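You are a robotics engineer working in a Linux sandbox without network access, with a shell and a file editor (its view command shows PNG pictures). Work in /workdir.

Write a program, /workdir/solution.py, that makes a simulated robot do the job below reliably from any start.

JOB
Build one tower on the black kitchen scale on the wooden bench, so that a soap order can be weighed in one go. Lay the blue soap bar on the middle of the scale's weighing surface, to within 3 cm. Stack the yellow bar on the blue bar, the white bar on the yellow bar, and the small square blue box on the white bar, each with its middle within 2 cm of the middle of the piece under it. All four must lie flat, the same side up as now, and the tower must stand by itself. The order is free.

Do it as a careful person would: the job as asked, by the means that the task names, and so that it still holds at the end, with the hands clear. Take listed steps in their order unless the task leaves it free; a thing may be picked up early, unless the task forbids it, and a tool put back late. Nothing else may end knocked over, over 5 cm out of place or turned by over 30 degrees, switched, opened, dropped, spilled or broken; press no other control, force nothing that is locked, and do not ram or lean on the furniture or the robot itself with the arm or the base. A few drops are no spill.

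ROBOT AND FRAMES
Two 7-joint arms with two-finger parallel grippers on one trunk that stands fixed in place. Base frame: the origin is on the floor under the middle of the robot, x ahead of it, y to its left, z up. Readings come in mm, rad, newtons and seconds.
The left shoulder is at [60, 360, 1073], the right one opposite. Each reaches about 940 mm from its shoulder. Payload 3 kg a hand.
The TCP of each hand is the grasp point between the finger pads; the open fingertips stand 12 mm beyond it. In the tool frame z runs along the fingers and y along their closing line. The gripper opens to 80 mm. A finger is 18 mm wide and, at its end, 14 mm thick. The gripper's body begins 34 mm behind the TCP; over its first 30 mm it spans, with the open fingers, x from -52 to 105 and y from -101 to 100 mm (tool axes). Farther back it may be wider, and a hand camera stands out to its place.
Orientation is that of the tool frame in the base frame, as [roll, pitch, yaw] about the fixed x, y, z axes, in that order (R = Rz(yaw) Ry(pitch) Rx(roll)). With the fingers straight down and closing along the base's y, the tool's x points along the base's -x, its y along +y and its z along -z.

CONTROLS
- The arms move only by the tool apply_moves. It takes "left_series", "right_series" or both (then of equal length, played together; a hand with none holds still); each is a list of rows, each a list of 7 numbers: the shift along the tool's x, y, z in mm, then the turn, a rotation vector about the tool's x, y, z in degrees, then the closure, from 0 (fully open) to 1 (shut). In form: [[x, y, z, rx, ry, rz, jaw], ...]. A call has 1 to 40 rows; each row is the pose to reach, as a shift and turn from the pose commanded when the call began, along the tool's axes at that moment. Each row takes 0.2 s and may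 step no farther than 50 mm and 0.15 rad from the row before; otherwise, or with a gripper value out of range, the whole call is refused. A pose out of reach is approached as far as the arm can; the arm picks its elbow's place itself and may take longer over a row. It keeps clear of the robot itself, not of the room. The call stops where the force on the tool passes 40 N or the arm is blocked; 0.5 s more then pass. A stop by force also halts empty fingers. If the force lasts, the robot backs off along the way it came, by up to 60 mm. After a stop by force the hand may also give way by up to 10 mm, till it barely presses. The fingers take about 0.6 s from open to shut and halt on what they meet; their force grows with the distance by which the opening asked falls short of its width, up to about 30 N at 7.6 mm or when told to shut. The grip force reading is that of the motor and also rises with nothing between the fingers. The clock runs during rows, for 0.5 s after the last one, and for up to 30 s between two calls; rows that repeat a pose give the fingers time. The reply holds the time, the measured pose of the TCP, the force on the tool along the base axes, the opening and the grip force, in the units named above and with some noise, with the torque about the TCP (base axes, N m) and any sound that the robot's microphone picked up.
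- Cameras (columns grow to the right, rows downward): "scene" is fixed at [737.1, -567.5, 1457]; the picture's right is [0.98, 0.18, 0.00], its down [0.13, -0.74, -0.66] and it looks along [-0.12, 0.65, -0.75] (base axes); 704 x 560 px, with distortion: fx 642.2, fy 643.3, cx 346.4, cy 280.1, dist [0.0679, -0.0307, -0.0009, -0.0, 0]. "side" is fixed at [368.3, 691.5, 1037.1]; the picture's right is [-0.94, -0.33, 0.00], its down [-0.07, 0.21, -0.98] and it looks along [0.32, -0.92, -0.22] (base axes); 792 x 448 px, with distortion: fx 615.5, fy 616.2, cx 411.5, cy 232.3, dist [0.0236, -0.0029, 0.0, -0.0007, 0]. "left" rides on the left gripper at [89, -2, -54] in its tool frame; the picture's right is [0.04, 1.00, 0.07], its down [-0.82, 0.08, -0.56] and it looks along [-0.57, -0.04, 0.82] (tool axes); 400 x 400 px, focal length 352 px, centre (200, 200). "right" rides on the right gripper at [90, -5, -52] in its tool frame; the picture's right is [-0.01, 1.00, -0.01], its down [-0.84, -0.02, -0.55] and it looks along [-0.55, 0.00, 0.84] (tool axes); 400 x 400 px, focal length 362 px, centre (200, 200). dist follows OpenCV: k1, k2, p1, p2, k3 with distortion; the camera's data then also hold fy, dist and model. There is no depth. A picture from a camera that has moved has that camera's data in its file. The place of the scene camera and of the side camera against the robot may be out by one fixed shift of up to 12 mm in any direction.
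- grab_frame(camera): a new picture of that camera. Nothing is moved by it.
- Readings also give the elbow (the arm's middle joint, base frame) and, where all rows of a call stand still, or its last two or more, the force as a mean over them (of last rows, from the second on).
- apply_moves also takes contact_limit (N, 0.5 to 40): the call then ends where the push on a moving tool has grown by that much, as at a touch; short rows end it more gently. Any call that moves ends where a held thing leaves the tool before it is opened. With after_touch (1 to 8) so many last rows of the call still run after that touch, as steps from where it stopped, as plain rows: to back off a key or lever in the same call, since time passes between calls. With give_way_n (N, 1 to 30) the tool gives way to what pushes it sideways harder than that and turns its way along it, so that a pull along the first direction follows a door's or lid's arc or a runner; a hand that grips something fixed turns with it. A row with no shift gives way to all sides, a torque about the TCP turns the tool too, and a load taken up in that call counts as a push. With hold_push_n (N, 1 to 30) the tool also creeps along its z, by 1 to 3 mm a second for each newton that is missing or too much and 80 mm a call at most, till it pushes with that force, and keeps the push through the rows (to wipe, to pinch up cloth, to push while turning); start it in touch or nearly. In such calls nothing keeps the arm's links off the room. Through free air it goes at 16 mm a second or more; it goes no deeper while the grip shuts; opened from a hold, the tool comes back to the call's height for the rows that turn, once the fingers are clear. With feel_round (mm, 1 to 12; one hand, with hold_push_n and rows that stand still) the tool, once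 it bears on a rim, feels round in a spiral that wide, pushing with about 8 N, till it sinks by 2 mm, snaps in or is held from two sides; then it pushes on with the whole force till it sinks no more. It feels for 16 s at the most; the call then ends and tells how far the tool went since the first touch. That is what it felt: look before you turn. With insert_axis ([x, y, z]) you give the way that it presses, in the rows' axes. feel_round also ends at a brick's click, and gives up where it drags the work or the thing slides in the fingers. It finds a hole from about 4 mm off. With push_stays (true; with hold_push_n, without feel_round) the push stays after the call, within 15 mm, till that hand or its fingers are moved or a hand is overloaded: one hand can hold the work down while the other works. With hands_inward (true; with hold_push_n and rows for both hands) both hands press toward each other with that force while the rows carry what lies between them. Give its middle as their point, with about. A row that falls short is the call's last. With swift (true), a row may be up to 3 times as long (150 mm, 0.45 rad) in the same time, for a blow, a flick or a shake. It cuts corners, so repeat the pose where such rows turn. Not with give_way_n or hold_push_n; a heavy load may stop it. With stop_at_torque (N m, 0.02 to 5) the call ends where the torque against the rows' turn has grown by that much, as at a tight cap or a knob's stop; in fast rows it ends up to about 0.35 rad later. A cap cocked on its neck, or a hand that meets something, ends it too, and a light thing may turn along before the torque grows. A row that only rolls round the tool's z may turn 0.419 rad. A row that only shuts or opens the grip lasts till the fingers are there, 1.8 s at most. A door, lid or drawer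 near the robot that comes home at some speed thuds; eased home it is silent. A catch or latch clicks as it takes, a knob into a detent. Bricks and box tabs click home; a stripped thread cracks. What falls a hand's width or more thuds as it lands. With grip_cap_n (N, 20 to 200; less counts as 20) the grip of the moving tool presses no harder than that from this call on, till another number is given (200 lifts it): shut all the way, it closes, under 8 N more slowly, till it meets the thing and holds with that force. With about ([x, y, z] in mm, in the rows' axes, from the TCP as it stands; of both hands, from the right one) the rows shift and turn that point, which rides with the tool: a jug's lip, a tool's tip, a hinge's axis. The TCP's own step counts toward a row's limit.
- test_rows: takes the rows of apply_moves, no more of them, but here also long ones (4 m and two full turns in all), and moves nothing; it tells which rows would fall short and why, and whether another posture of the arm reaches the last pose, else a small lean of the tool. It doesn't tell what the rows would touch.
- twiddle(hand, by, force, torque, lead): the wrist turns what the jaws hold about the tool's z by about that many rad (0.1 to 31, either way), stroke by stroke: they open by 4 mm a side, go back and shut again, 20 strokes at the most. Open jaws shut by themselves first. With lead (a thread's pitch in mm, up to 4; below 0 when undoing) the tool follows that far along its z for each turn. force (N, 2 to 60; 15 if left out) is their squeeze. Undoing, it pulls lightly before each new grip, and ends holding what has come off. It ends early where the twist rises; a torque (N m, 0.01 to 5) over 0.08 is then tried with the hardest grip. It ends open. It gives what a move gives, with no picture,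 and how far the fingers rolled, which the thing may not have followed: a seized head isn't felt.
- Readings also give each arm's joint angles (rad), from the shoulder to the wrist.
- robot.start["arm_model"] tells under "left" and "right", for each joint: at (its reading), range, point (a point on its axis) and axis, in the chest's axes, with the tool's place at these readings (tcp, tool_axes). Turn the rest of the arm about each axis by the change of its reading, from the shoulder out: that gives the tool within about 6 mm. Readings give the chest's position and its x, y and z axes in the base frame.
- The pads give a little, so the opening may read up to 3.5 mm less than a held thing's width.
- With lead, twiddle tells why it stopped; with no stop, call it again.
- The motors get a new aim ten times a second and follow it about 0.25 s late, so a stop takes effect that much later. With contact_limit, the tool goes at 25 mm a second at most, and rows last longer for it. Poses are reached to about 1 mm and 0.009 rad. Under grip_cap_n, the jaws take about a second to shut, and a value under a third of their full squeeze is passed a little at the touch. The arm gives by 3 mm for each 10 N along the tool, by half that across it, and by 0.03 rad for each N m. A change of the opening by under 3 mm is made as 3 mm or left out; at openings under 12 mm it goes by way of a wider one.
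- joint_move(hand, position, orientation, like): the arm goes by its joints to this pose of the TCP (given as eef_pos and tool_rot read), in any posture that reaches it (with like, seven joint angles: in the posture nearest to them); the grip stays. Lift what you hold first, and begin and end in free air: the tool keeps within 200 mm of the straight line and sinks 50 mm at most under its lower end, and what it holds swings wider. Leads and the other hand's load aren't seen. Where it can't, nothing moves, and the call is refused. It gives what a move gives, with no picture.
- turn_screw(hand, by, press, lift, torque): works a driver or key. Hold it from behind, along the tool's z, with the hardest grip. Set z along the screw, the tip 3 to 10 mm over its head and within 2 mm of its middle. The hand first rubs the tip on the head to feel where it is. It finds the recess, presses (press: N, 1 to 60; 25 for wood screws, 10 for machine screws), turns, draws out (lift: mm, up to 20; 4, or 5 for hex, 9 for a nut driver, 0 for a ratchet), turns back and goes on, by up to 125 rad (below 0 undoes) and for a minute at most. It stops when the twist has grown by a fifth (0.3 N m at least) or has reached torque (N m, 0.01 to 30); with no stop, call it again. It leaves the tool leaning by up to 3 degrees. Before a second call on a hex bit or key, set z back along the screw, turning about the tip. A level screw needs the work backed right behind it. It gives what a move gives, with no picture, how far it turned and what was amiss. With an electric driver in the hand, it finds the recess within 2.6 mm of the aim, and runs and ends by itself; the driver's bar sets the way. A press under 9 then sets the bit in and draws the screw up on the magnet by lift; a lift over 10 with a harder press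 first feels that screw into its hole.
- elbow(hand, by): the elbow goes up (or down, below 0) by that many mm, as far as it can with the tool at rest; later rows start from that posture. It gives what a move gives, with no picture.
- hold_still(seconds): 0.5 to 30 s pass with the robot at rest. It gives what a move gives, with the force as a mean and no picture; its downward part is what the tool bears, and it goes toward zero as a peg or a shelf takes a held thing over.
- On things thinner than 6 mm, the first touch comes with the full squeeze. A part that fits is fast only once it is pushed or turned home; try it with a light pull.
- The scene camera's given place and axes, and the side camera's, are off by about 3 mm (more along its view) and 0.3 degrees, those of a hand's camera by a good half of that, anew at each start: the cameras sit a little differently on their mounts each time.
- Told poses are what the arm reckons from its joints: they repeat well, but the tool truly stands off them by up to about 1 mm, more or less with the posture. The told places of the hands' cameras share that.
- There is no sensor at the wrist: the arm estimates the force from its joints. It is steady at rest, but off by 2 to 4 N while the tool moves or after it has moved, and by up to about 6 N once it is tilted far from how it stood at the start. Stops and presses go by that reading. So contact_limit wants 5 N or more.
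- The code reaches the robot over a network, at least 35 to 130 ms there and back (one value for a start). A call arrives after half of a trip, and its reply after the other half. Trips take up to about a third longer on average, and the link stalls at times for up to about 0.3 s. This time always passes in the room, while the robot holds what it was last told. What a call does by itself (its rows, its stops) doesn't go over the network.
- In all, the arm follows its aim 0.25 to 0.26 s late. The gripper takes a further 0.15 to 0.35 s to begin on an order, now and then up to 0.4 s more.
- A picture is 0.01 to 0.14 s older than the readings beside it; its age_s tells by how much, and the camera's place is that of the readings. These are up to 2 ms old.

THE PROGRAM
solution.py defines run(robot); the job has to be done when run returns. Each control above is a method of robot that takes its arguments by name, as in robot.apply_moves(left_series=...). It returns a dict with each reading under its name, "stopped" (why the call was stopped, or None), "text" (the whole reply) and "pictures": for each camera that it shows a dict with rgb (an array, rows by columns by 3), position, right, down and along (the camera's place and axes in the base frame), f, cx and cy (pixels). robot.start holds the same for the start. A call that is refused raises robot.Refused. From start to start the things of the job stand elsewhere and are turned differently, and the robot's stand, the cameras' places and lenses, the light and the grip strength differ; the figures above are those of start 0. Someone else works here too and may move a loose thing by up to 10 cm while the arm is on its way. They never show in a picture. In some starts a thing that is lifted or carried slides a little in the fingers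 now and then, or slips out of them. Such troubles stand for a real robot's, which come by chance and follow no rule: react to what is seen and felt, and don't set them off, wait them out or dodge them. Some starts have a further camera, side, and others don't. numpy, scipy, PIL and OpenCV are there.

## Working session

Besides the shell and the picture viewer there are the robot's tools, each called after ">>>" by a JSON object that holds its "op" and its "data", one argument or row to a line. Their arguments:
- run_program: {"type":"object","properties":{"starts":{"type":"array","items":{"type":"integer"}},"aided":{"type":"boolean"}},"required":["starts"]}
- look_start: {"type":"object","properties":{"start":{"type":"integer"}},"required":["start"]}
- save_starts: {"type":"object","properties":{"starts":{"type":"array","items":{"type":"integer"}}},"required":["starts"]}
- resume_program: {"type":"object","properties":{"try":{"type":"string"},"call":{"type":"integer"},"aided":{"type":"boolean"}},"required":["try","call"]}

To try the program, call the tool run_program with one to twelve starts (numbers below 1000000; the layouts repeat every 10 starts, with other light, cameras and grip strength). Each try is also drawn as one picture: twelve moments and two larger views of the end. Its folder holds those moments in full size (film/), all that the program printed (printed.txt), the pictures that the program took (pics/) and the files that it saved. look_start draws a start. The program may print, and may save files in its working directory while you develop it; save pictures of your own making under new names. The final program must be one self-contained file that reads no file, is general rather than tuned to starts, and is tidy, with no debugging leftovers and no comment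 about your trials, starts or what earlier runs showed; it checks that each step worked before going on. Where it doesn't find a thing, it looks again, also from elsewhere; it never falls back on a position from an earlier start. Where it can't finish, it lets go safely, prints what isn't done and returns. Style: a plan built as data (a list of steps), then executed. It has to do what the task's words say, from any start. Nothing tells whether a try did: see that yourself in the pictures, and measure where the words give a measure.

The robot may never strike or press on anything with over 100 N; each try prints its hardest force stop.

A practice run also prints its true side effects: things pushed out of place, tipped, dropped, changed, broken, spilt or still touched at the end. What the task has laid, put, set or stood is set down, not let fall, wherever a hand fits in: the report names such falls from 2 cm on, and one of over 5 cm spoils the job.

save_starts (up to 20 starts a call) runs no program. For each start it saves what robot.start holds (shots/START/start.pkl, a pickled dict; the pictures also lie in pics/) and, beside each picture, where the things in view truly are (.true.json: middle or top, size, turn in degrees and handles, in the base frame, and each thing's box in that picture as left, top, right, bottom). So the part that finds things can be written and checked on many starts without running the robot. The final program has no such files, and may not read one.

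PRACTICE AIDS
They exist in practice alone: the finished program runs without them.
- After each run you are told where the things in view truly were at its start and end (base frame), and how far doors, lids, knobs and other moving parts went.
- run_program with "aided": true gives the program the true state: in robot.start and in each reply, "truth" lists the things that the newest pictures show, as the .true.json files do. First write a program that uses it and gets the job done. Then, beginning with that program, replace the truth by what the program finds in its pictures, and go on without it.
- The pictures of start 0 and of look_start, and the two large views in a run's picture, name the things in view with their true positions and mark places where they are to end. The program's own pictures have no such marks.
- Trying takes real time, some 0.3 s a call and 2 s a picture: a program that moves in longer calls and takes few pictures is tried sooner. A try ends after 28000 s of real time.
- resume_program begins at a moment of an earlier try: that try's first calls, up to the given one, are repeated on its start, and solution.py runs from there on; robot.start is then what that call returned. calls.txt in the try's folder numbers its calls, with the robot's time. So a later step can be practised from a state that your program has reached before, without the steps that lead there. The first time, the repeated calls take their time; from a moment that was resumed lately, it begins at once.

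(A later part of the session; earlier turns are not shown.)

```bash
cd /workdir && cp -r src src_v7 && ls runs | tail -30 && ls runs/032_start825619 runs/032_start825619/pics | head -60 && head -20 runs/032_start825619/printed.txt
```

```text
028_start73529
028_start77314
028_start8847
028_start918273
029_start918273
030_start918273
031_start129944
031_start18322
031_start21887
031_start300013
031_start444440
031_start47751
031_start5085
031_start663
031_start734566
031_start82208
031_start870153
031_start96009
032_start10538
032_start1174
032_start25461
032_start349907
032_start38053
032_start493028
032_start560985
032_start613370
032_start6794
032_start72296
032_start825619
032_start907712
runs/032_start825619:
calls.txt
film
film.png
pics
printed.txt
solution.py

runs/032_start825619/pics:
000_left.json
000_left.png
000_right.json
000_right.png
000_scene.json
000_scene.png
000_side.json
000_side.png
007_scene.json
007_scene.png
011_right.json
011_right.png
018_right.json
018_right.png
025_left.json
025_left.png
032_right.json
032_right.png
038_right.json
038_right.png
045_left.json
045_left.png
048_scene.json
048_scene.png
052_right.json
052_right.png
058_right.json
058_right.png
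065_left.json
065_left.png
071_right.json
071_right.png
077_right.json
077_right.png
083_left.json
083_left.png
087_scene.json
087_scene.png
090_right.json
090_right.png
096_right.json
096_right.png
1000_left.json
1000_left.png
1005_right.json
1005_right.png
1010_right.json
1010_right.png
1015_left.json
1015_left.png
1018_scene.json
Setback: not found: yellow bar.
Setback: not found: yellow bar.
Setback: not found: yellow bar.
Setback: not found: yellow bar.
Setback: not found: yellow bar.
Setback: not found: yellow bar.
Setback: not found: yellow bar.
Setback: not found: yellow bar.
Setback: not found: yellow bar.
Setback: not found: yellow bar.
Setback: not found: yellow bar.
Setback: not found: yellow bar.
Setback: not found: yellow bar.
Setback: not found: yellow bar.
Setback: not found: yellow bar.
Setback: not found: yellow bar.
Setback: not found: yellow bar.
Setback: not found: yellow bar.
Setback: not found: yellow bar.
Setback: not found: yellow bar.
```

```bash
cd /workdir && cat src/a_head.py src/b_see.py
```

```text
"""Stack three soap bars and a small box into one tower on the kitchen scale.

Things are found by colour and located by fitting the outline of a rounded block to the pictures.
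Each piece is checked before it is gripped, while it is held and after it has been set down.
Lengths are in mm and angles in degrees, in the robot's base frame.
"""
import itertools
from collections import Counter
from contextlib import suppress
from dataclasses import dataclass, replace
from functools import lru_cache, partial

import cv2
import numpy as np
from scipy import ndimage
from scipy.spatial.transform import Rotation

# ---------------------------------------------------------------------------- shapes


@dataclass(frozen=True)
class Kind:
    """What a thing is like. The size is nominal; the fit adjusts it to the pictures."""
    label: str
    size: tuple
    rounding: tuple
    fill: float = 0.6
    grip_cap: float = 40.0
    printed: bool = False


KINDS = {
    "scale": Kind("kitchen scale", (220, 170, 18), (20, 20, 2)),
    "blue": Kind("blue bar", (100, 55, 36), (5, 5, 5)),
    "yellow": Kind("yellow bar", (100, 55, 36), (5, 5, 5)),
    "white": Kind("white bar", (100, 55, 36), (5, 5, 5)),
    "box": Kind("blue box", (45, 45, 20), (1, 1, 1), fill=0.25, grip_cap=20.0, printed=True),
}
UP = np.array([0.0, 0.0, 1.0])
SIGNS = np.array(list(itertools.product((-1.0, 1.0), repeat=3)))
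OCTANT = np.array([d for d in itertools.product((0.0, 1.0), repeat=3) if any(d)])
OCTANT /= np.linalg.norm(OCTANT, axis=1, keepdims=True)


def turn(axis, degrees):
    """The rotation about the x, y or z axis."""
    return cv2.Rodrigues(np.eye(3)["xyz".index(axis)] * np.radians(degrees))[0]


def wrap(angle, period=360):
    return (angle + period / 2) % period - period / 2


def ramp(value, zero, one):
    return np.clip((value - zero) / (one - zero), 0, 1)


def grid(xs, ys, z=0.0):
    """Points on a level plane, as an array of len(xs) by len(ys) by 3."""
    x, y = np.meshgrid(xs, ys, indexing="ij")
    return np.stack([x, y, np.full(x.shape, float(z))], -1)


@dataclass(frozen=True, eq=False)
class Block:
    """A thing's size and pose; the columns of rot are its length, width and height axes, as it lies now."""
    name: str
    size: np.ndarray
    centre: np.ndarray
    rot: np.ndarray

    @staticmethod
    def nominal(name, on_side, centre, rot):
        return Block(name, np.array(KINDS[name].size, float)[[0, 2, 1] if on_side else [0, 1, 2]], centre, rot)

    @property
    def yaw(self):
        return float(np.degrees(np.arctan2(self.rot[1, 0], self.rot[0, 0])))

    @property
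    def leans(self):
        return self.rot[2, 2] < np.cos(np.radians(6))

    @property
    def on_side(self):
        return self.size[2] > self.size[1]

    @property
    def symmetry(self):
        return 90 if self.size[1] > 0.85 * self.size[0] else 180

    @property
    def height(self):
        return float(np.abs(self.rot[2]) @ self.size)

    @property
    def top(self):
        return self.centre[2] + self.height / 2

    @property
    def foot(self):
        return self.centre[2] - self.height / 2

    def local(self, points):
        return (points - self.centre) @ self.rot

    def world(self, points):
        return points @ self.rot.T + self.centre

    def shifted(self, by):
        return replace(self, centre=self.centre + by)

    def turned(self, degrees):
        """The block turned about its own height axis."""
        return replace(self, rot=self.rot @ turn("z", degrees))

    def widened(self, by):
        return replace(self, size=self.size + (2 * by, 2 * by, 0))

    def apart(self, other):
        """The level distance between the two blocks' middles."""
        return float(np.linalg.norm((self.centre - other.centre)[:2]))

    def surface(self):
        """Points whose convex hull is the block with its edges rounded."""
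        rounding = np.array(KINDS[self.name].rounding)
        corner = self.size / 2 - rounding + OCTANT * rounding
        return self.world((SIGNS[:, None] * corner).reshape(-1, 3))

    def filling(self, inset=0.0):
        """Points that fill the block, less a rim."""
        ticks = [np.linspace(-0.5, 0.5, int(extent / 16) + 2) * extent for extent in self.size - 2 * inset]
        return self.world(np.array(list(itertools.product(*ticks))))

    def gap(self, others, inset=0.0):
        """How far the block, less a rim, is from the nearest of the others; below 0 where they overlap."""
        points = self.filling(inset)
        return min((other.distance(points).min() for other in others), default=np.inf)

    def distance(self, points):
        """How far the points are from the block; below 0 inside it."""
        out = np.abs(self.local(points)) - self.size / 2
        return np.linalg.norm(np.maximum(out, 0), axis=-1) + np.minimum(out.max(-1), 0)

    def covers(self, point, margin=0.0):
        """Whether the point lies over or under the block."""
        return self.distance(np.array([point[0], point[1], self.centre[2]])) < margin

    def hides(self, eye, points):
        """Which of the points are hidden behind the block from the eye."""
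        start = self.local(eye)
        ray = self.local(points) - start
        ray = np.where(np.abs(ray) < 1e-9, 1e-9, ray)
        a, b = (-self.size / 2 - start) / ray, (self.size / 2 - start) / ray
        enter, leave = np.minimum(a, b).max(-1), np.maximum(a, b).min(-1)
        return (enter < leave) & (leave > 0) & (enter < 0.995)


# ---------------------------------------------------------------------------- seeing


def without_holes(image):
    """The ratings with small holes, such as the scale's display, filled in."""
    holes = ndimage.label(ndimage.binary_fill_holes(image > 0.5) & (image <= 0.5))[0]
    small = np.bincount(holes.ravel()) < 0.03 * image.size
    return np.maximum(image, ndimage.binary_dilation(small[holes] & (holes > 0)))


class View:
    """One picture with its camera, and how much each pixel looks like each thing."""

    def __init__(self, picture, blockers=()):
        self.eye = np.array(picture["position"], float)
        self.axes = np.array([picture["right"], picture["down"], picture["along"]], float)
        self.focal = np.array([picture["f"], picture.get("fy", picture["f"])])
        self.middle = np.array([picture["cx"], picture["cy"]]) - 0.5
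        self.dist = picture.get("dist", np.zeros(5))
        self.blockers = list(blockers)
        rgb = cv2.GaussianBlur(np.asarray(picture["rgb"], np.float32), (0, 0), 1.0)
        logs = np.log(rgb + 12)
        self.colour = np.dstack([logs[..., 1] - logs[..., 0], logs[..., 2] - logs[..., 1], rgb.max(-1)])
        self.wood, self.maps, self.telling = None, {}, {}

    def rays(self, points):
        """The points' undistorted picture coordinates and their depths."""
        local = (points - self.eye) @ self.axes.T
        depth = np.maximum(local[..., 2:], 5.0)
        return local[..., :2] / depth, depth[..., 0]

    def project(self, points):
        x, y = np.moveaxis(self.rays(points)[0], -1, 0)
        k1, k2, p1, p2, k3 = self.dist
        r = np.minimum(x * x + y * y, 1.0)
        gain = 1 + r * (k1 + r * (k2 + r * k3))
        bent = [x * gain + 2 * p1 * x * y + p2 * (r + 2 * x * x), y * gain + p1 * (r + 2 * y * y) + 2 * p2 * x * y]
        return np.stack(bent, -1) * self.focal + self.middle

    def sees(self, points, others=(), border=3):
        pixels = self.project(points)
        seen = ((pixels > border) & (pixels < np.array(self.colour.shape[1::-1]) - 1 - border)).all(-1)
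        for block in (*self.blockers, *others):
            seen &= ~block.hides(self.eye, points)
        return seen

    @staticmethod
    def read(image, pixels):
        """The image's values at a two-dimensional array of pixel positions."""
        return cv2.remap(image, pixels.astype(np.float32), None, cv2.INTER_LINEAR, borderMode=cv2.BORDER_REPLICATE)

    def colours_at(self, points, others):
        """The colours at those points of a grid that can be seen."""
        return self.read(self.colour, self.project(points))[self.sees(points, others)]

    def wood_colour(self, bench_points, others):
        """The bench's typical colour in this picture, or None if too little of it shows."""
        colours = self.colours_at(bench_points, others)
        green, blue, level = colours.T
        colours = colours[(green < -0.1) & (blue < -0.25) & (blue > -1.15) & (level > 35)]
        if len(colours) < 60:
            return None
        wood = np.median(colours, 0)
        for radius in (0.25, 0.15):
            near = np.linalg.norm(colours[:, :2] - wood[:2], axis=1) < radius
            wood = np.median(colours[near], 0) if near.any() else wood
        return wood

    def classify(self, wood, things):
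        """Rate the pixels from 0 to 1 for each thing, by their colour against that of the wood."""
        green, blue, level = np.moveaxis(self.colour, -1, 0)
        paler = green - wood[0] + blue - wood[1]
        light = level / wood[2]
        violet = blue - 0.5 * np.minimum(green, 0)
        # In warm light the box's sides are grey: still cooler than the wood or the white bar.
        warm = wood[1] + 0.2
        for bar in (thing for thing in things if thing.name == "white"):
            top = bar.world(grid(np.linspace(-0.4, 0.4, 15), np.linspace(-0.35, 0.35, 9), 0.5) * bar.size)
            colours = self.colours_at(top, [thing for thing in things if thing is not bar])
            if len(colours) > 10:
                warm = max(warm, np.median(colours[:, 1]))
        bluish = ramp(blue - warm, 0.08, 0.2) * ramp(green - blue, 0.16, 0.06)
        dark_red = ramp(blue - wood[1] - 1.3 * (green - wood[0]), 0.12, 0.28) * ramp(green - wood[0], 0.12, 0.04)
        colourless = ramp(violet, 0.22, 0.12) * ramp(green, 0.25, 0.12)
        maps = {
            "wood": ramp(np.hypot(green - wood[0], blue - wood[1]), 0.24, 0.14) * ramp(light, 0.25, 0.4),
            "scale": without_holes(ramp(light, 0.62, 0.38) * ramp(paler, 0.12, 0.3) * ramp(green + blue, 0.35, 0.15)),
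            "blue": ramp(green + 0.5 * blue, 0.02, 0.26),
            "yellow": ramp(wood[1] - blue + 0.5 * (green - wood[0]), 0.07, 0.3) * ramp(green - wood[0], -0.4, -0.25),
            "white": ramp(paler, 0.1, 0.32) * colourless * ramp(light, 0.4, 0.6),
            "box": np.maximum(bluish * np.maximum(ramp(light, 0.3, 0.5), ramp(np.hypot(green, blue), 0.1, 0.18)),
                              dark_red * ramp(light, 0.9, 0.7)),
        }
        self.wood, self.maps = wood, {name: image.astype(np.float32) for name, image in maps.items()}
        # The box is printed in dark red and light blue; only the blue tells it from other things.
        light_blue = maps["box"] * ramp(violet, -0.03, 0.06) * ramp(green, -0.22, -0.1) * ramp(light, 0.3, 0.55)
        self.telling = dict(self.maps, box=light_blue.astype(np.float32))
        return self

    def outline(self, block, others):
        """Visible points round the block's silhouette, their outward normals, and the visible share."""
        surface = block.surface()
        flat = self.rays(surface)[0]
        hull = cv2.convexHull(flat.astype(np.float32), returnPoints=False).ravel()
        loop = np.append(hull, hull[0])
        run = np.append(0, np.cumsum(np.linalg.norm(np.diff(surface[loop], axis=0), axis=1)))
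        at = (np.arange(120) + 0.5) * run[-1] / 120
        points = np.stack([np.interp(at, run, column) for column in surface[loop].T], -1)
        along = np.diff(flat[loop], axis=0)[np.searchsorted(run, at) - 1]
        normals = along[:, ::-1] * (1, -1) / (np.linalg.norm(along, axis=1, keepdims=True) + 1e-12)
        normals *= np.sign(((self.rays(points)[0] - flat.mean(0)) * normals).sum(-1, keepdims=True))
        seen = self.sees(points, others)
        return points[seen], normals[seen], seen.mean()

    def edges(self, name, points, normals, reach):
        """How many pixels out along each normal the thing's colour ends, and how clearly."""
        pixels = self.project(points)
        span = int(np.clip(reach * self.focal[0] / np.median(self.rays(points)[1]), 3, 70))
        width = 3 if span < 10 else 5
        steps = np.arange(-span - width, span + width + 1)
        lines = pixels[:, None] + normals[:, None] * steps[:, None]
        sums = np.pad(np.cumsum(self.read(self.maps[name], lines), axis=1), ((0, 0), (1, 0)))
        i = np.arange(width, width + 2 * span + 1)
        inside, outside = (sums[:, i] - sums[:, i - width]) / width, (sums[:, i + width + 1] - sums[:, i + 1]) / width
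        colours = self.read(self.colour, lines)
        colours[..., 2] = 0.6 * np.log(colours[..., 2] + 12)
        change = np.linalg.norm(colours[:, i + 1] - colours[:, i - 1], axis=-1)
        # A sharp change of colour counts too, unless the thing's colour goes on beyond it.
        grain = np.percentile(change, 25)
        clarity = inside - outside + 0.5 * ramp(change, 0.015 + grain, 0.08 + 2 * grain) * (1 - outside)
        best = np.argmax(clarity * (1 - 0.25 * (steps[i] / span) ** 2), axis=1)
        near = (change ** 2 + 1e-9) * (np.abs(steps[i] - steps[i][best, None]) <= 2)
        return near @ steps[i] / near.sum(1), clarity[np.arange(len(best)), best]

    def match(self, block, others):
        """How well the picture bears the block out, from 0 to 1, and how much of its outline shows."""
        points, normals, share = self.outline(block, others)
        if len(points) < 12:
            return 0.0, share
        offset, clarity = self.edges(block.name, points, normals, 3)
        slack = np.maximum(1.8, 1.5 * self.focal[0] / self.rays(points)[1])
        support = np.mean((np.abs(offset) < slack) & (clarity > 0.25))
        inner = block.centre + (points - block.centre) * np.array([0.9, 0.7, 0.45])[:, None, None]
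        fill = self.read(self.telling[block.name], self.project(inner))[self.sees(inner, others)]
        full = KINDS[block.name].fill
        return float(support * ramp(fill.mean(), full / 3, full)) if len(fill) else 0.0, share

    def shows_print(self, block, others):
        """Whether the block's upper face is printed or plain; None if that is not clear."""
        ticks = np.linspace(-0.3, 0.3, 15)
        hues = self.colours_at(block.world(grid(ticks, ticks, 0.5) * block.size), others)[:, :2].sum(1)
        if len(hues) < 180:
            return None
        spread = np.percentile(hues, 80) - np.percentile(hues, 10)
        return None if 0.2 < spread < 0.6 else bool(spread > 0.4)

    def bench_around(self, block, others):
        """The share of the block's surroundings that is bench, scale or another known thing."""
        points, normals, _ = self.outline(block, others)
        if not len(points):
            return 0.0
        ring = points + 12 * normals @ self.axes[:2]
        ground = self.maps["wood"] if block.name == "scale" else np.maximum(self.maps["wood"], self.maps["scale"])
        known = np.zeros(len(ring), bool)
        for other in others:
            known |= other.hides(self.eye, self.eye + 2 * (ring - self.eye))
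        return float(np.maximum(self.read(ground, self.project(ring[None]))[0], known).mean())


@dataclass(frozen=True)
class Freedom:
    """How far a fit may take a block from its first guess: shifts, turns and shares of its size."""
    shift: tuple
    turn: tuple
    size: float = 0.0


SLIDING = Freedom((100, 100, 0), (0, 0, 60))
SIZING = Freedom((100, 100, 0), (0, 0, 60), 0.02)
FLOATING = Freedom((100, 100, 40), (0, 0, 60))
LEANING = Freedom((100, 100, 30), (25, 25, 60))
GOOD_MATCH, FOUND_MATCH, FAIR_MATCH = 0.75, 0.55, 0.4


def fit(block, views, others=(), freedom=SLIDING, reaches=(14, 14, 9, 6, 3, 3)):
    """Move the block till its outline lies on the edges in the views. Returns it and its match."""
    spread = np.concatenate([freedom.shift, np.radians(freedom.turn), np.full(2, freedom.size)])
    moved = np.zeros(8)
    for reach in reaches:
        slopes, offsets, weights = [], [], []
        for view in views:
            points, normals, _ = view.outline(block, others)
            if len(points) < 12:
                continue
            offset, clarity = view.edges(block.name, points, normals, reach)
            flat, depth = view.rays(points)
            pull = normals @ view.axes[:2] - (normals * flat).sum(-1, keepdims=True) * view.axes[2]
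            pull *= (view.focal[0] / depth)[:, None]
            growth = (pull @ block.rot * block.local(points))[:, :2]
            slopes.append(np.hstack([pull, np.cross(points - block.centre, pull), growth]) * spread)
            offsets.append(offset)
            weights.append(0.15 * ramp(clarity, 0.15, 0.6))
        if not slopes:
            return block, 0.0
        slopes, offsets, weights = np.vstack(slopes), np.concatenate(offsets), np.concatenate(weights)
        step, left = np.zeros(8), np.zeros(len(offsets))
        for _ in range(5):
            usual = max(1.0, 1.5 * float(np.median(np.abs(left))))
            weighted = slopes.T * weights / (1 + (left / usual) ** 2)
            step = np.linalg.solve(weighted @ slopes + np.eye(8), weighted @ offsets - moved)
            left = offsets - slopes @ step
        moved += step
        step = step * spread
        block = replace(block, centre=block.centre + step[:3], rot=cv2.Rodrigues(step[3:6])[0] @ block.rot,
                        size=block.size * np.exp([*step[6:], 0]))
    rated = [view.match(block, others) for view in views]
    match = min((match * ramp(share, 0.05, 0.25) for match, share in rated if share > 0), default=0.0)
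    return block, float(match * ramp(np.abs(moved * spread)[6:].max(), 0.16, 0.09))


def polish(block, views, others, freedom):
    """Like fit, but where the result is doubtful it also tries from guesses a little to each side."""
    best = fit(block, views, others, freedom)
    if best[1] < 0.85:
        # A dark front face may be missed, which puts the block too far from the eye.
        to_eye = (views[0].eye - block.centre) * (1, 1, 0) / (views[0].eye[2] - block.centre[2])
        for nudge in (block.height / 2 * to_eye, *(10 * best[0].rot.T[:2]), *(-10 * best[0].rot.T[:2])):
            guess = replace(block, centre=best[0].centre + nudge * (1, 1, 0), rot=best[0].rot)
            best = max(best, fit(guess, views, others, freedom, (5, 4, 3, 3)), key=lambda f: f[1])
    return best


def fit_leaning(block, view, others, level):
    """Like fit, for a block that may lean and has its lowest edge at the level."""
    def settled(block):
        ray = block.centre - view.eye
        return block.shifted(ray * (level - block.foot) / ray[2])

    block = fit(settled(block), [view], others, LEANING, reaches=(20, 14, 9, 6, 3, 3))[0]
    if not block.leans:
        block = replace(block, rot=turn("z", block.yaw))
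    block, match = fit(settled(block), [view], others, reaches=(6, 3, 3))
    return block, match * (block.rot[2, 2] > 0.65)


def recognise(block, view, others):
    """The block itself if the view bears it out or cannot show it, a copy if it has moved a little, else None."""
    play = max(7.0, 0.055 * block.size[0])
    near, staying = fit(block, [view], others, reaches=(7, 5, 3, 3))
    staying *= near.apart(block) < play
    if staying >= 0.9 or view.outline(block, others)[2] < 0.25:
        return block
    moved, match = fit(block, [view], others, reaches=(35, 30, 20, 12, 6, 3))
    if moved.apart(block) >= play and match >= max(GOOD_MATCH, staying + 0.15):
        return moved
    return block if staying >= FAIR_MATCH else None


def blobs(view, name, size, others, support, level):
    """The places over the support, at this level, where the picture shows most of a thing's colour, best first."""
    cell = 4.0
    xs, ys = (np.arange(-extent, extent, cell) for extent in support.size[:2] / 2 + 100)
    plane = support.world(grid(xs, ys, level - support.centre[2]))
    top = (view.read(view.telling[name], view.project(plane)) * view.sees(plane, others)).astype(np.float32)
    sigma = np.sqrt(size[0] * size[1]) / 3.5 / cell
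    inner, outer = (cv2.GaussianBlur(top, (0, 0), s, borderType=cv2.BORDER_CONSTANT) for s in (sigma, 2.5 * sigma))
    response = inner - outer
    peaks = (response == cv2.dilate(response, np.ones((9, 9)))) & (response > 0.08)
    return [place for place in plane[peaks][np.argsort(-response[peaks])] if support.covers(place, 20)]


def fits_at(place, name, view, others, level, freedom):
    """Fits for a thing seen at the place, resting at the level: flat, then on its side, then leaning."""
    upright = []
    for on_side in (False, True):
        guess = Block.nominal(name, on_side, place, np.eye(3))
        guess = guess.shifted((level - guess.foot) * UP)
        rough = [fit(guess.turned(yaw), [view], others, reaches=(25, 18, 12, 6))
                 for yaw in range(0, guess.symmetry, 30)]
        block, match = polish(max(rough, key=lambda f: f[1])[0], [view], others, freedom)
        yield block, match
        upright.append(block)
        if name == "scale":
            return
    for block, (axis, angle) in itertools.product(upright, (("x", 25), ("x", -25), ("y", 18), ("y", -18))):
        if block.gap(others) < 30:
            yield fit_leaning(replace(block, rot=block.rot @ turn(axis, angle)), view, others, level)


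def search(name, view, others, support, freedom=SLIDING):
    """Look for a thing that rests on the support. Yields the ways that it could lie there, with their matches."""
    size = np.array(KINDS[name].size, float)
    props = [other for other in others if other.top > support.top + 4]
    for place in blobs(view, name, size, others, support, support.top + size[2] / 2)[:4]:
        for block, match in fits_at(place, name, view, others, support.top, freedom):
            rests = block.gap(props) < 10 if block.leans else support.covers(block.centre, 6)
            if match > 0 and rests and block.gap(others, inset=8) > 0:
                match *= ramp(view.outline(block, others)[2], 0.25, 0.7)
                match *= np.interp(view.bench_around(block, others), (0.05, 0.35, 0.8), (0, 0.7, 1))
                yield block, float(match)
                if match >= 0.9:
                    break


def face_display(scale, views, others):
    """The scale with its length axis pointing from the pale display towards the weighing surface."""
    patch = grid(np.linspace(0.33, 0.40, 6), np.linspace(-0.12, 0.12, 12), 0.5) * scale.size
    lead = 0.0
    for view in views:
        back, front = (view.colours_at(scale.world(patch * (end, 1, 1)), others)[:, 2] for end in (-1, 1))
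        if min(len(back), len(front)) > 20:
            lead += np.log((np.median(back) + 12) / (np.median(front) + 12))
    towards = lead if lead else scale.rot[0, 0]
    return scale if towards > 0 else scale.turned(180)


def find_bench(view, scale, area):
    """The part of the bench top that lies in the area: it ends at the first long, sharp edge behind the scale."""
    middle = np.array([*scale.centre[:2], scale.foot])

    def edge(rot):
        out = np.arange(np.abs(rot[:, 0] @ scale.rot) @ scale.size / 2 + 40, 400, 2.0)
        points = middle + grid(out, np.linspace(-280, 280, 50)) @ rot.T
        colours = view.read(view.colour, view.project(points))
        colours[..., 2] = 0.4 * np.log(colours[..., 2] + 12)
        change = np.linalg.norm(colours[4:] - colours[:-4], axis=-1)
        seen = view.sees(points[2:-2])
        strength = np.array([np.percentile(c[s], 35) if s.sum() > 15 else 0.0 for c, s in zip(change, seen)])
        if strength.max() < 0.09:
            return 0.0, out[-1]
        first = int(np.argmax(strength >= 0.09))
        peak = first + int(np.argmax(strength[first:first + 4]))
        return strength[peak], out[peak + 2]

    rot = max((turn("z", yaw) for yaw in sorted(range(-12, 13), key=abs)), key=lambda rot: edge(rot)[0])
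    far, near = edge(rot)[1], middle[0] - area.centre[0] + area.size[0] / 2
    size = np.array([far + near, *area.size[1:]])
    return Block("bench", size, middle + rot @ [(far - near) / 2, 0, -size[2] / 2], rot)
```

```bash
cd /workdir && cat src/e_job.py
```

```text
# ---------------------------------------------------------------------------- the job

# The weighing surface leaves out the display, so its middle lies off the scale's by this share of the length.
PAN_OFFSET = 0.082
SCENE_ERROR = 14
SURE_RATING = 0.7


@dataclass
class History:
    """What has happened to a piece."""
    located: Block = None           # how a hand's camera last saw it
    doubted: bool = False           # the scene camera has not borne that out
    has_fallen: bool = False
    laid: bool = False              # it was set down when it last left the hand
    left_at: np.ndarray = None      # where the hand was then
    top_then: np.ndarray = None     # which way its top side faced then
    print_up: bool = None           # whether its top side is the printed one
    upside_down: bool = False

    def top_side(self, piece):
        return piece.rot[:, 1] if piece.on_side else piece.rot[:, 2] * (-1 if self.upside_down else 1)

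    def facing_top(self, piece):
        """The piece on its side, with its width axis towards its top side: it has rolled away from the hand."""
        if self.left_at is None:
            return piece
        facing = 200 * self.top_then + self.top_then[2] * (piece.centre - self.left_at)
        return piece if facing @ piece.rot[:, 1] > 0 else piece.turned(180)

    def note_print(self, print_up):
        if self.print_up is None:
            self.print_up = print_up
        elif print_up is not None and self.has_fallen:
            self.upside_down = print_up != self.print_up


class Job:
    """What is known of the things, and the steps that act on them. A step that is already done does nothing."""

    def __init__(self, robot):
        self.robot, self.body = robot, Body(robot)
        self.things, self.bench = {}, WORK_AREA
        self.history = {name: History() for name in KINDS}
        self.measured = False
        self.wood = {}                      # the bench's colour in each camera
        self.scene_shift = np.zeros(3)      # the correction of the scene camera's place
        self.shown = {}                     # where the scene camera first showed each known block
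        self.guesses = {}                   # doubtful finds and their ratings
        self.mistaken = []                  # finds that a closer look did not bear out
        self.failures = Counter()           # how often each manner of handling a piece has failed
        self.way_back = {}                  # for each hand, how to put back what it holds

    # -------------------------------------------------- what is known

    def others(self, name):
        return [thing for thing in self.things.values() if thing.name != name]

    def middle(self, name):
        """The point on a thing's top where the next piece belongs."""
        thing = self.things[name]
        return thing.world(thing.size * (PAN_OFFSET if name == "scale" else 0, 0, 0.5))

    def offset(self, name, base):
        """How far the piece is from the middle of its base; infinite unless it lies flat on it, right side up."""
        if name not in self.things or base not in self.things:
            return np.inf
        piece, middle = self.things[name], self.middle(base)
        if piece.leans or piece.on_side or self.history[name].upside_down or abs(piece.foot - middle[2]) > 4:
            return np.inf
        return float(np.linalg.norm((piece.centre - middle)[:2]))

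    def lying_on(self, name):
        """The pieces that rest on or lean against the thing's top, highest first."""
        thing = self.things[name]
        above = [other for other in self.others(name)
                 if other.top > thing.top + 5 and thing.covers(other.centre, other.size[1] / 2 - 5)]
        return sorted(above, key=lambda other: -other.top)

    def seems_moved(self, name):
        """Whether the thing's place has been changed since a hand's camera located it."""
        return self.history[name].located not in (None, self.things[name])

    def tallest(self, name=None):
        return max(block.top for block in (self.bench, *self.others(name)))

    def obstacles(self, name, hand, room):
        """What the hand has to keep clear of: other things, the bench, what stands behind it and the other hand."""
        wall = replace(self.bench, size=np.array([400.0, 2000, 2000]),
                       centre=self.bench.world(np.array([self.bench.size[0] / 2 + 200, 0, 0])))
        parked = self.body.arms[HANDS[1 - HANDS.index(hand)]].ready
        other_hand = parked.outside(Block("hand", np.array([200.0, 230, 300]), np.array([35.0, 0, -130]), np.eye(3)))
        return [self.bench, wall, other_hand, *(thing.widened(room) for thing in self.others(name))]

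    # -------------------------------------------------- looking

    def look(self, camera):
        """A new picture, with the hands as things that may block the view."""
        picture = self.robot.grab_frame(camera=camera)["pictures"][camera]
        if camera in HANDS:
            fingers = [part.widened(2) for part in finger_parts(self.body.gap(camera))]
            view = View(picture, map(self.body.pose(camera).outside, fingers))
        else:
            view = View(picture, [block for hand, arm in self.body.arms.items()
                                  for block in arm.blocks(self.body.joints(hand), self.body.gap(hand))])
            view.eye += self.scene_shift
        middle = self.things["scale"].centre if "scale" in self.things else self.bench.centre
        points = grid(middle[0] + np.arange(-170, 171, 8), middle[1] + np.arange(-330, 331, 8), self.bench.top)
        wood = view.wood_colour(points, [thing.widened(5) for thing in self.things.values()])
        if wood is not None:
            self.wood[camera] = wood
        if not self.wood:
            raise Setback("the bench was not found")
        return view.classify(self.wood.get(camera, next(iter(self.wood.values()))), list(self.things.values()))

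    def follow(self, thing, view, others):
        """Like recognise, but against the scene camera's first sight of the thing, so that its errors cancel."""
        if thing not in self.shown:
            near, match = max((fit(thing, [view], others, reaches=(reach, 6, 3, 3)) for reach in (8, 14)),
                              key=lambda f: f[1] * (f[0].apart(thing) < SCENE_ERROR))
            if match >= FAIR_MATCH and near.apart(thing) < SCENE_ERROR:
                self.shown[thing] = near
        shown = self.shown.get(thing, thing)
        seen = recognise(shown, view, others)
        if seen is shown:
            return thing
        return seen and seen.shifted(thing.centre - shown.centre)

    def confirm(self, view):
        """Keep or correct the things that the view shows, and forget the others.

        What a hand's camera has located is given up only after another look from near by. What bears an unmoved
        thing is kept unless it clearly shows elsewhere; that is not clear while a missing piece could hide it.
        """
        steady, all_known = [], len(self.things) == len(KINDS)
        for name, thing in sorted(self.things.items(), key=lambda item: -item[1].top):
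            seen, history = self.follow(thing, view, self.others(name)), self.history[name]
            bears = any(other.foot > thing.top - 4 and thing.covers(other.centre) for other in steady)
            clearly = seen and all_known and not history.doubted
            history.doubted |= seen is not thing
            if seen is thing or bears and not clearly or thing is history.located and self.look_closer(name):
                steady.append(self.things[name])
            elif seen:
                self.things[name] = seen
            else:
                del self.things[name]

    def find(self, name, view, mistaken=()):
        """The likeliest way that the piece lies in the view, or None, and its rating; mistaken finds are left out."""
        others, best = self.others(name), (None, 0.0)
        for support in (self.bench, *others):
            for piece, match in search(name, view, others, support):
                oddities = (support is not self.bench) + int(piece.on_side) + 1.5 * piece.leans
                wrong = any(other.name == name and other.apart(piece) < 15 for other in mistaken)
                if match >= FOUND_MATCH and match * 0.9 ** oddities > best[1] and not wrong:
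                    best = piece, match * 0.9 ** oddities
        return best

    def find_missing(self, view, mistaken=()):
        """Search the view for each thing whose place is not known; a doubtful find is only kept as a guess."""
        if "scale" not in self.things:
            found = search("scale", view, self.others("scale"), self.bench, SLIDING if self.measured else FLOATING)
            scale, match = max(found, key=lambda f: f[1], default=(None, 0))
            if match < FAIR_MATCH:
                return
            self.things["scale"] = face_display(scale, [view], self.others("scale"))
            if not self.measured:
                self.bench = find_bench(view, scale, WORK_AREA)
        for name in [name for name in KINDS if name not in self.things]:
            piece, rating = self.find(name, view, mistaken)
            if rating >= SURE_RATING:
                self.things[name] = piece
                view.classify(view.wood, list(self.things.values()))
            elif piece:
                self.guesses[piece] = rating

    def park(self):
        for hand in HANDS:
            self.body.park(hand, self.tallest() + 60)

    def start_route(self, routes):
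        """Choose the easiest of the routes and bring its arm into the posture for it; None if there is none."""
        route = easiest(routes, self.body.arms, [self.bench, *self.things.values()])
        if route:
            self.body.take_posture(route.hand, route.posture)
        return route

    def hover(self, point, distances):
        """Start the easiest route that brings a hand to these distances from the point; None if there is none."""
        routes = look_routes(self.body.arms, point, distances)
        return self.start_route(route for route in routes
                                if hand_is_clear(route.way, FULL_OPENING, self.obstacles("scale", route.hand, 6)))

    def look_closer(self, name):
        """Locate a piece from near by. Returns False if it is covered or no hand gets there."""
        route = not self.lying_on(name) and self.hover(self.things[name].centre, [HIGH_LOOK + 20])
        if route:
            self.body.go(route.hand, route.way[0])
            self.locate(name, route.hand, 20)
            self.park()
        return bool(route)

    def sweep(self):
        """Search the bench with the hands' cameras till every thing is found; failing that, take the best guesses."""
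        middle = self.things["scale"].centre if "scale" in self.things else self.bench.centre
        for along, across in itertools.product((130, 0), (0, -220, 220)):
            if len(self.things) == len(KINDS):
                return
            route = self.hover(np.array([middle[0] + along, middle[1] + across, self.bench.top]), [270])
            if route:
                self.body.go(route.hand, route.way[0])
                self.find_missing(self.look(route.hand))
                self.park()
        for guess in sorted(self.guesses, key=self.guesses.get, reverse=True):
            self.things.setdefault(guess.name, guess)

    def survey(self):
        """Find every thing with the scene camera, or else with the hands' cameras, which also check what has moved."""
        self.park()
        view = self.look("scene")
        self.confirm(view)
        self.guesses.clear()
        self.find_missing(view, self.mistaken)
        self.sweep()
        missing = [kind.label for name, kind in KINDS.items() if name not in self.things]
        if missing:
            self.mistaken.clear()
            raise Setback("not found: " + ", ".join(missing))
        for name in filter(self.seems_moved, KINDS):
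            self.look_closer(name)

    def measure_scale(self):
        """Locate the scale from near by, feel for its top, and correct the scene camera so that it agrees."""
        if self.measured:
            return
        rough = self.things["scale"]
        route = self.hover(self.middle("scale"), [250, 160, 15])
        if not route:
            raise Setback("the scale is out of reach")
        hand, views = route.hand, []
        for pose in route.way[:2]:
            self.body.go(hand, pose)
            views.append(self.look(hand))
        scale, match = fit(rough, views, self.others("scale"), FLOATING, reaches=(30, 25, 18, 12, 6, 3, 3))
        if match < FAIR_MATCH:
            raise Setback("the scale is not where it was seen")
        self.things["scale"] = face_display(scale, views, self.others("scale"))

        tips = Pose.touching(self.middle("scale"), route.way[2].rot)
        self.body.set_opening(hand, 0)
        self.body.go(hand, tips.shifted(18 * UP))
        if not self.body.feel(hand, tips.shifted(-18 * UP), step=1):
            raise Setback("the scale's top was not felt")
        higher = self.body.pose(hand).at[2] - tips.at[2]
        self.park()

        scale = fit(self.things["scale"].shifted(higher * UP), views, self.others("scale"), SIZING)[0]
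        shown, match = fit(scale, [self.look("scene")], self.others("scale"), reaches=(30, 25, 18, 12, 6, 3))
        if match >= FAIR_MATCH:
            self.scene_shift = scale.centre - shown.centre
        self.things, self.bench, self.measured = {"scale": scale}, self.bench.shifted(scale.centre - rough.centre), True
        self.survey()

    def locate(self, name, hand, within):
        """Refine the piece's place with the hand's camera; it has to be this near to where it is thought to be."""
        view, others, known = self.look(hand), self.others(name), self.things.pop(name)
        guess = Block.nominal(name, known.on_side, known.centre, known.rot)
        if known.leans:
            piece, match = fit_leaning(guess, view, others, known.foot)
        else:
            piece, match = polish(guess, [view], others, SIZING)
        rival, rating = self.find(name, view) if match < GOOD_MATCH else (None, 0.0)
        if match >= max(FOUND_MATCH, rating - 0.1):
            self.things[name] = self.history[name].located = piece
            if KINDS[name].printed and not piece.on_side:
                self.history[name].note_print(view.shows_print(piece, others))
            if piece.apart(known) <= within and np.abs(piece.rot - known.rot).max() < 0.25:
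                return piece
        elif rating >= FOUND_MATCH:
            self.things[name] = self.history[name].located = rival
        else:
            self.mistaken.append(known)
        raise Setback(f"the {KINDS[name].label} is not where it was expected")

    def check_unmoved(self, name, load):
        """Make sure that the scene camera does not show the thing elsewhere; the load's shadow may hide it."""
        thing, view = self.things[name], self.look("scene")
        view.blockers.append(load)
        seen = self.follow(thing, view, self.others(name)) or self.find(name, view)[0]
        if seen and seen.apart(thing) > SCENE_ERROR:
            self.history[name].doubted = True
            raise Setback(f"the {KINDS[name].label} seems to have been moved")

    # -------------------------------------------------- handling

    def approach(self, name, route):
        """Come near the piece, looking at it on the way. Returns the pose in which the hand meets it."""
        hand, piece = route.hand, self.things[name]
        held = route.way[1].inside(piece)
        self.failures[route.manner] += 1
        self.body.set_opening(hand, route.opening)
        for distance, within in ((HIGH_LOOK, 20), (LOW_LOOK, 8)):
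            self.body.go(hand, Pose.holding(held, piece).back(distance))
            piece = self.locate(name, hand, within)
        aim = Pose.holding(held, piece)
        self.body.go(hand, aim.back(LOW_LOOK - 10))
        return aim

    def pick(self, name, route):
        """Come down on the piece and grip it. Returns it in the tool's frame and as it lay."""
        hand, aim = route.hand, self.approach(name, route)
        piece, kind = self.things.pop(name), KINDS[name]
        if self.body.feel(hand, aim, step=4, force=7) or not self.body.is_at(hand, aim):
            raise Setback(f"the fingers did not get round the {kind.label}")
        if not self.body.grip(hand, piece.size[1], kind.grip_cap):
            self.body.set_opening(hand, route.opening)
            raise Setback(f"the grip on the {kind.label} failed")
        return aim.inside(piece), piece

    def set_down(self, hand, put, opening):
        """Lower the hand towards the pose till the held piece bears on something, and let go."""
        self.body.go(hand, put.at_height(self.body.pose(hand).at[2]))
        if not (self.body.feel(hand, put.shifted(7 * UP), step=3) or self.body.feel(hand, put.shifted(-12 * UP))):
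            raise Setback("nothing was felt under the piece")
        self.body.set_opening(hand, opening)
        self.body.go(hand, self.body.pose(hand).back(RETREAT), 12)

    def carry(self, name, places, base=None):
        """Bring the piece to the best of the places. Returns whether one hand could do that at all."""
        route = self.start_route(transfer_routes(
            self.body.arms, self.things[name], places, partial(self.obstacles, name),
            self.tallest(name), self.failures))
        if not route:
            return False
        hand, over, put = route.hand, *route.way[3:5]
        held, origin = self.pick(name, route)
        lifted, history = self.body.pose(hand).at_height(over.at[2]), self.history[name]
        self.way_back[hand] = held, origin, lifted
        history.laid = history.doubted = False
        try:
            self.body.go(hand, lifted, 15)
            self.body.go(hand, over, 20)
            if base and not self.history[base].doubted:
                self.check_unmoved(base, over.outside(held))
            self.set_down(hand, put, route.opening)
            history.laid = True
        finally:
            pose = self.body.pose(hand)
            history.left_at, history.top_then = pose.at, history.top_side(pose.outside(held))
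            history.has_fallen |= not history.laid
        self.failures[route.manner] -= 1
        if not put.outside(held).leans:
            self.things[name] = put.outside(held)
            self.locate(name, hand, 15)
        return True

    def drag(self, name, spots):
        """Draw a piece that cannot be gripped towards a free spot. Returns whether one hand could do that at all."""
        piece, scale, shifts = self.things[name], self.things["scale"], []
        keys = replace(scale, size=scale.size * (0.2, 1, 1), centre=scale.world(scale.size * (-0.4, 0, 1)))
        along, across, _ = scale.local(piece.centre)
        sideways = [scale.world(np.array([along, np.copysign(200, across), 0]))] if abs(across) < 150 else []
        for spot in sorted(spots, key=lambda spot: np.linalg.norm(spot - piece.centre)) + sideways:
            shift = (spot - piece.centre) * (1, 1, 0)
            if np.linalg.norm(shift) < DRAG_LENGTH / 2:
                continue
            shift *= min(1.0, DRAG_LENGTH / np.linalg.norm(shift))
            passed = [piece.shifted(share * shift) for share in (0.3, 0.6, 1)]
            if all(block.gap([keys, *self.others(name)], inset=3) > 0 for block in passed):
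                shifts.append(shift)
        route = self.start_route(drag_routes(
            self.body.arms, piece, shifts[:3], partial(self.obstacles, name), self.failures))
        if not route:
            return False
        hand, aim = route.hand, self.approach(name, route)
        if not (self.body.feel(hand, aim.back(8), step=3) or self.body.feel(hand, aim.back(-12))):
            raise Setback(f"the {KINDS[name].label} was not felt")
        del self.things[name]
        self.body.move(hand, self.body.pose(hand).shifted(route.way[2].at - route.way[1].at), 4, hold_push_n=8)
        return True

    def free_hands(self):
        """Put back whatever is still held after a setback, and bring the hands out of the way."""
        for hand in filter(self.body.holds, HANDS):
            held, origin, lifted = self.way_back[hand]
            if np.linalg.norm((self.body.pose(hand).at - lifted.at)[:2]) > 10:
                self.body.move(hand, self.body.pose(hand).at_height(lifted.at[2]), 15)
                self.body.move(hand, lifted, 20)
            lowest = Pose.holding(held, origin.shifted((self.bench.top - origin.foot) * UP))
            self.set_down(hand, lowest, min(FULL_OPENING, held.size[1] + 16))
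        self.park()

    def free_spots(self, piece):
        """Points on the bench beside the scale where the scene camera shows only bare wood or the piece itself."""
        view, scale = self.look("scene"), self.things["scale"]
        rot, across = turn("z", wrap(scale.yaw, 180)), np.arange(170, 321, 50)
        spots = scale.centre + grid((-80, -35, 10, 55), (*-across, *across), -scale.size[2] / 2) @ rot.T
        patch = grid(np.arange(-65, 66, 5), np.arange(-50, 51, 5)) @ rot.T

        def is_free(points):
            bare = np.maximum(view.read(view.maps["wood"], view.project(points)), piece.hides(view.eye, points))
            room = min(other.distance(points).min() for other in self.others(piece.name))
            return room > 5 and np.mean(bare * view.sees(points)) > 0.9

        return [spot for spot in spots.reshape(-1, 3) if is_free(spot + patch)]

    def places_aside(self, piece, spots):
        """The places at the spots. A piece with the wrong side up is tipped past its edge there, if possible."""
        scale, places = self.things["scale"], []
        for spot, about in itertools.product(spots, (0, 180)):
            crowding = sum(max(0.0, 170 - np.linalg.norm(spot - other.centre)) for other in self.others(piece.name))
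            detour = abs(spot[1] - piece.centre[1]) + 2 * abs(spot[1] - scale.centre[1])
            cost = spot[0] / 8 + detour / 16 + crowding / 4 + about / 9
            places.append(Place(cost, spot, wrap(scale.yaw, 180) + about))
        balance = np.degrees(np.arctan2(piece.size[1], piece.size[2]))
        if piece.on_side:
            tips = [{"roll": balance + 5}]
        else:
            tips = [{"pitch": way * (balance + 10)} for way in (-1, 1) if self.history[piece.name].upside_down]
        return [replace(place, cost=place.cost - 200, **tip) for place in places for tip in tips] + places

    def put_aside(self, name, spared=("scale",)):
        """Bring the piece to a free spot of the bench; if need be, first clear away neighbours that are not spared."""
        piece = self.things[name]
        spots = self.free_spots(piece)
        if piece.on_side:
            piece = self.things[name] = self.history[name].facing_top(piece)
            self.history[name].upside_down = False
        if self.carry(name, self.places_aside(piece, spots)) or not piece.on_side and self.drag(name, spots):
            self.survey()
            return
        self.look_closer(name)
        near = [other for other in self.others(name) if other.name not in spared and other.apart(piece) < 200]
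        if not near:
            self.mistaken.append(self.things.pop(name))
            raise Setback(f"no way was found to move the {KINDS[name].label}")
        highest = max(near, key=lambda other: other.top).name
        self.put_aside(highest, (*spared, name))
        self.put_aside(name, (*spared, highest))

    def right_pieces(self):
        """Turn back a piece that has fallen on its side or upside down."""
        for piece in sorted(self.things.values(), key=lambda thing: -thing.top):
            if piece.on_side or self.history[piece.name].upside_down:
                self.put_aside((*self.lying_on(piece.name), piece)[0].name)
                raise Setback(f"the {KINDS[piece.name].label} had the wrong side up")

    def stack(self, name, base, tolerance):
        """Lay the piece on the middle of the base, well within the tolerance."""
        if self.offset(name, base) < tolerance / 2 and self.history[name].laid:
            return
        yaw = wrap(self.things[base].yaw, 180)
        places = [Place(abs(skew) / 2, self.middle(base), yaw + skew) for skew in (0, 15, -15, 30, -30, 50, -50, 180)]
        in_the_way = [piece.name for below in (name, base) for piece in self.lying_on(below)
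                      if piece.name != name or self.seems_moved(base)]
        if in_the_way or not self.carry(name, places, base):
            first = (*in_the_way, name)[0]
            self.put_aside(first)
            raise Setback(f"the {KINDS[first].label} had to be moved aside first")
        self.survey()
        if self.offset(name, base) >= tolerance / 2:
            raise Setback(f"the {KINDS[name].label} does not lie well")

    def check_tower(self, layers):
        """With the hands clear, make sure that the tower stands by itself."""
        self.body.call(self.robot.hold_still, seconds=1.0)
        self.survey()
        if any(self.offset(*layer[:2]) >= layer[2] / 2 for layer in layers):
            raise Setback("the tower has shifted")


@dataclass(frozen=True)
class Step:
    action: callable
    arguments: tuple = ()


# Each piece, what it lies on, and how far from the middle of that it may be.
LAYERS = (("blue", "scale", 30), ("yellow", "blue", 20), ("white", "yellow", 20), ("box", "white", 20))
PLAN = [
    Step(Job.free_hands),
    Step(Job.survey),
    Step(Job.measure_scale),
    Step(Job.right_pieces),
    *(Step(Job.stack, layer) for layer in LAYERS),
    Step(Job.check_tower, (LAYERS,)),
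]
ROUNDS = 40


def run(robot):
    """Carry out the plan; after a setback go through it again, which takes stock and skips what is done."""
    job = Job(robot)
    for _ in range(ROUNDS):
        try:
            for step in PLAN:
                step.action(job, *step.arguments)
            break
        except Setback as setback:
            print(f"Setback: {setback}.")
    else:
        with suppress(Setback):
            job.free_hands()
    for name, base, tolerance in LAYERS:
        offset = job.offset(name, base)
        if offset < tolerance:
            print(f"The {KINDS[name].label} lies {offset:.0f} mm from its place on the {KINDS[base].label}.")
        else:
            print(f"Not done: the {KINDS[name].label} is not in its place on the {KINDS[base].label}.")
```

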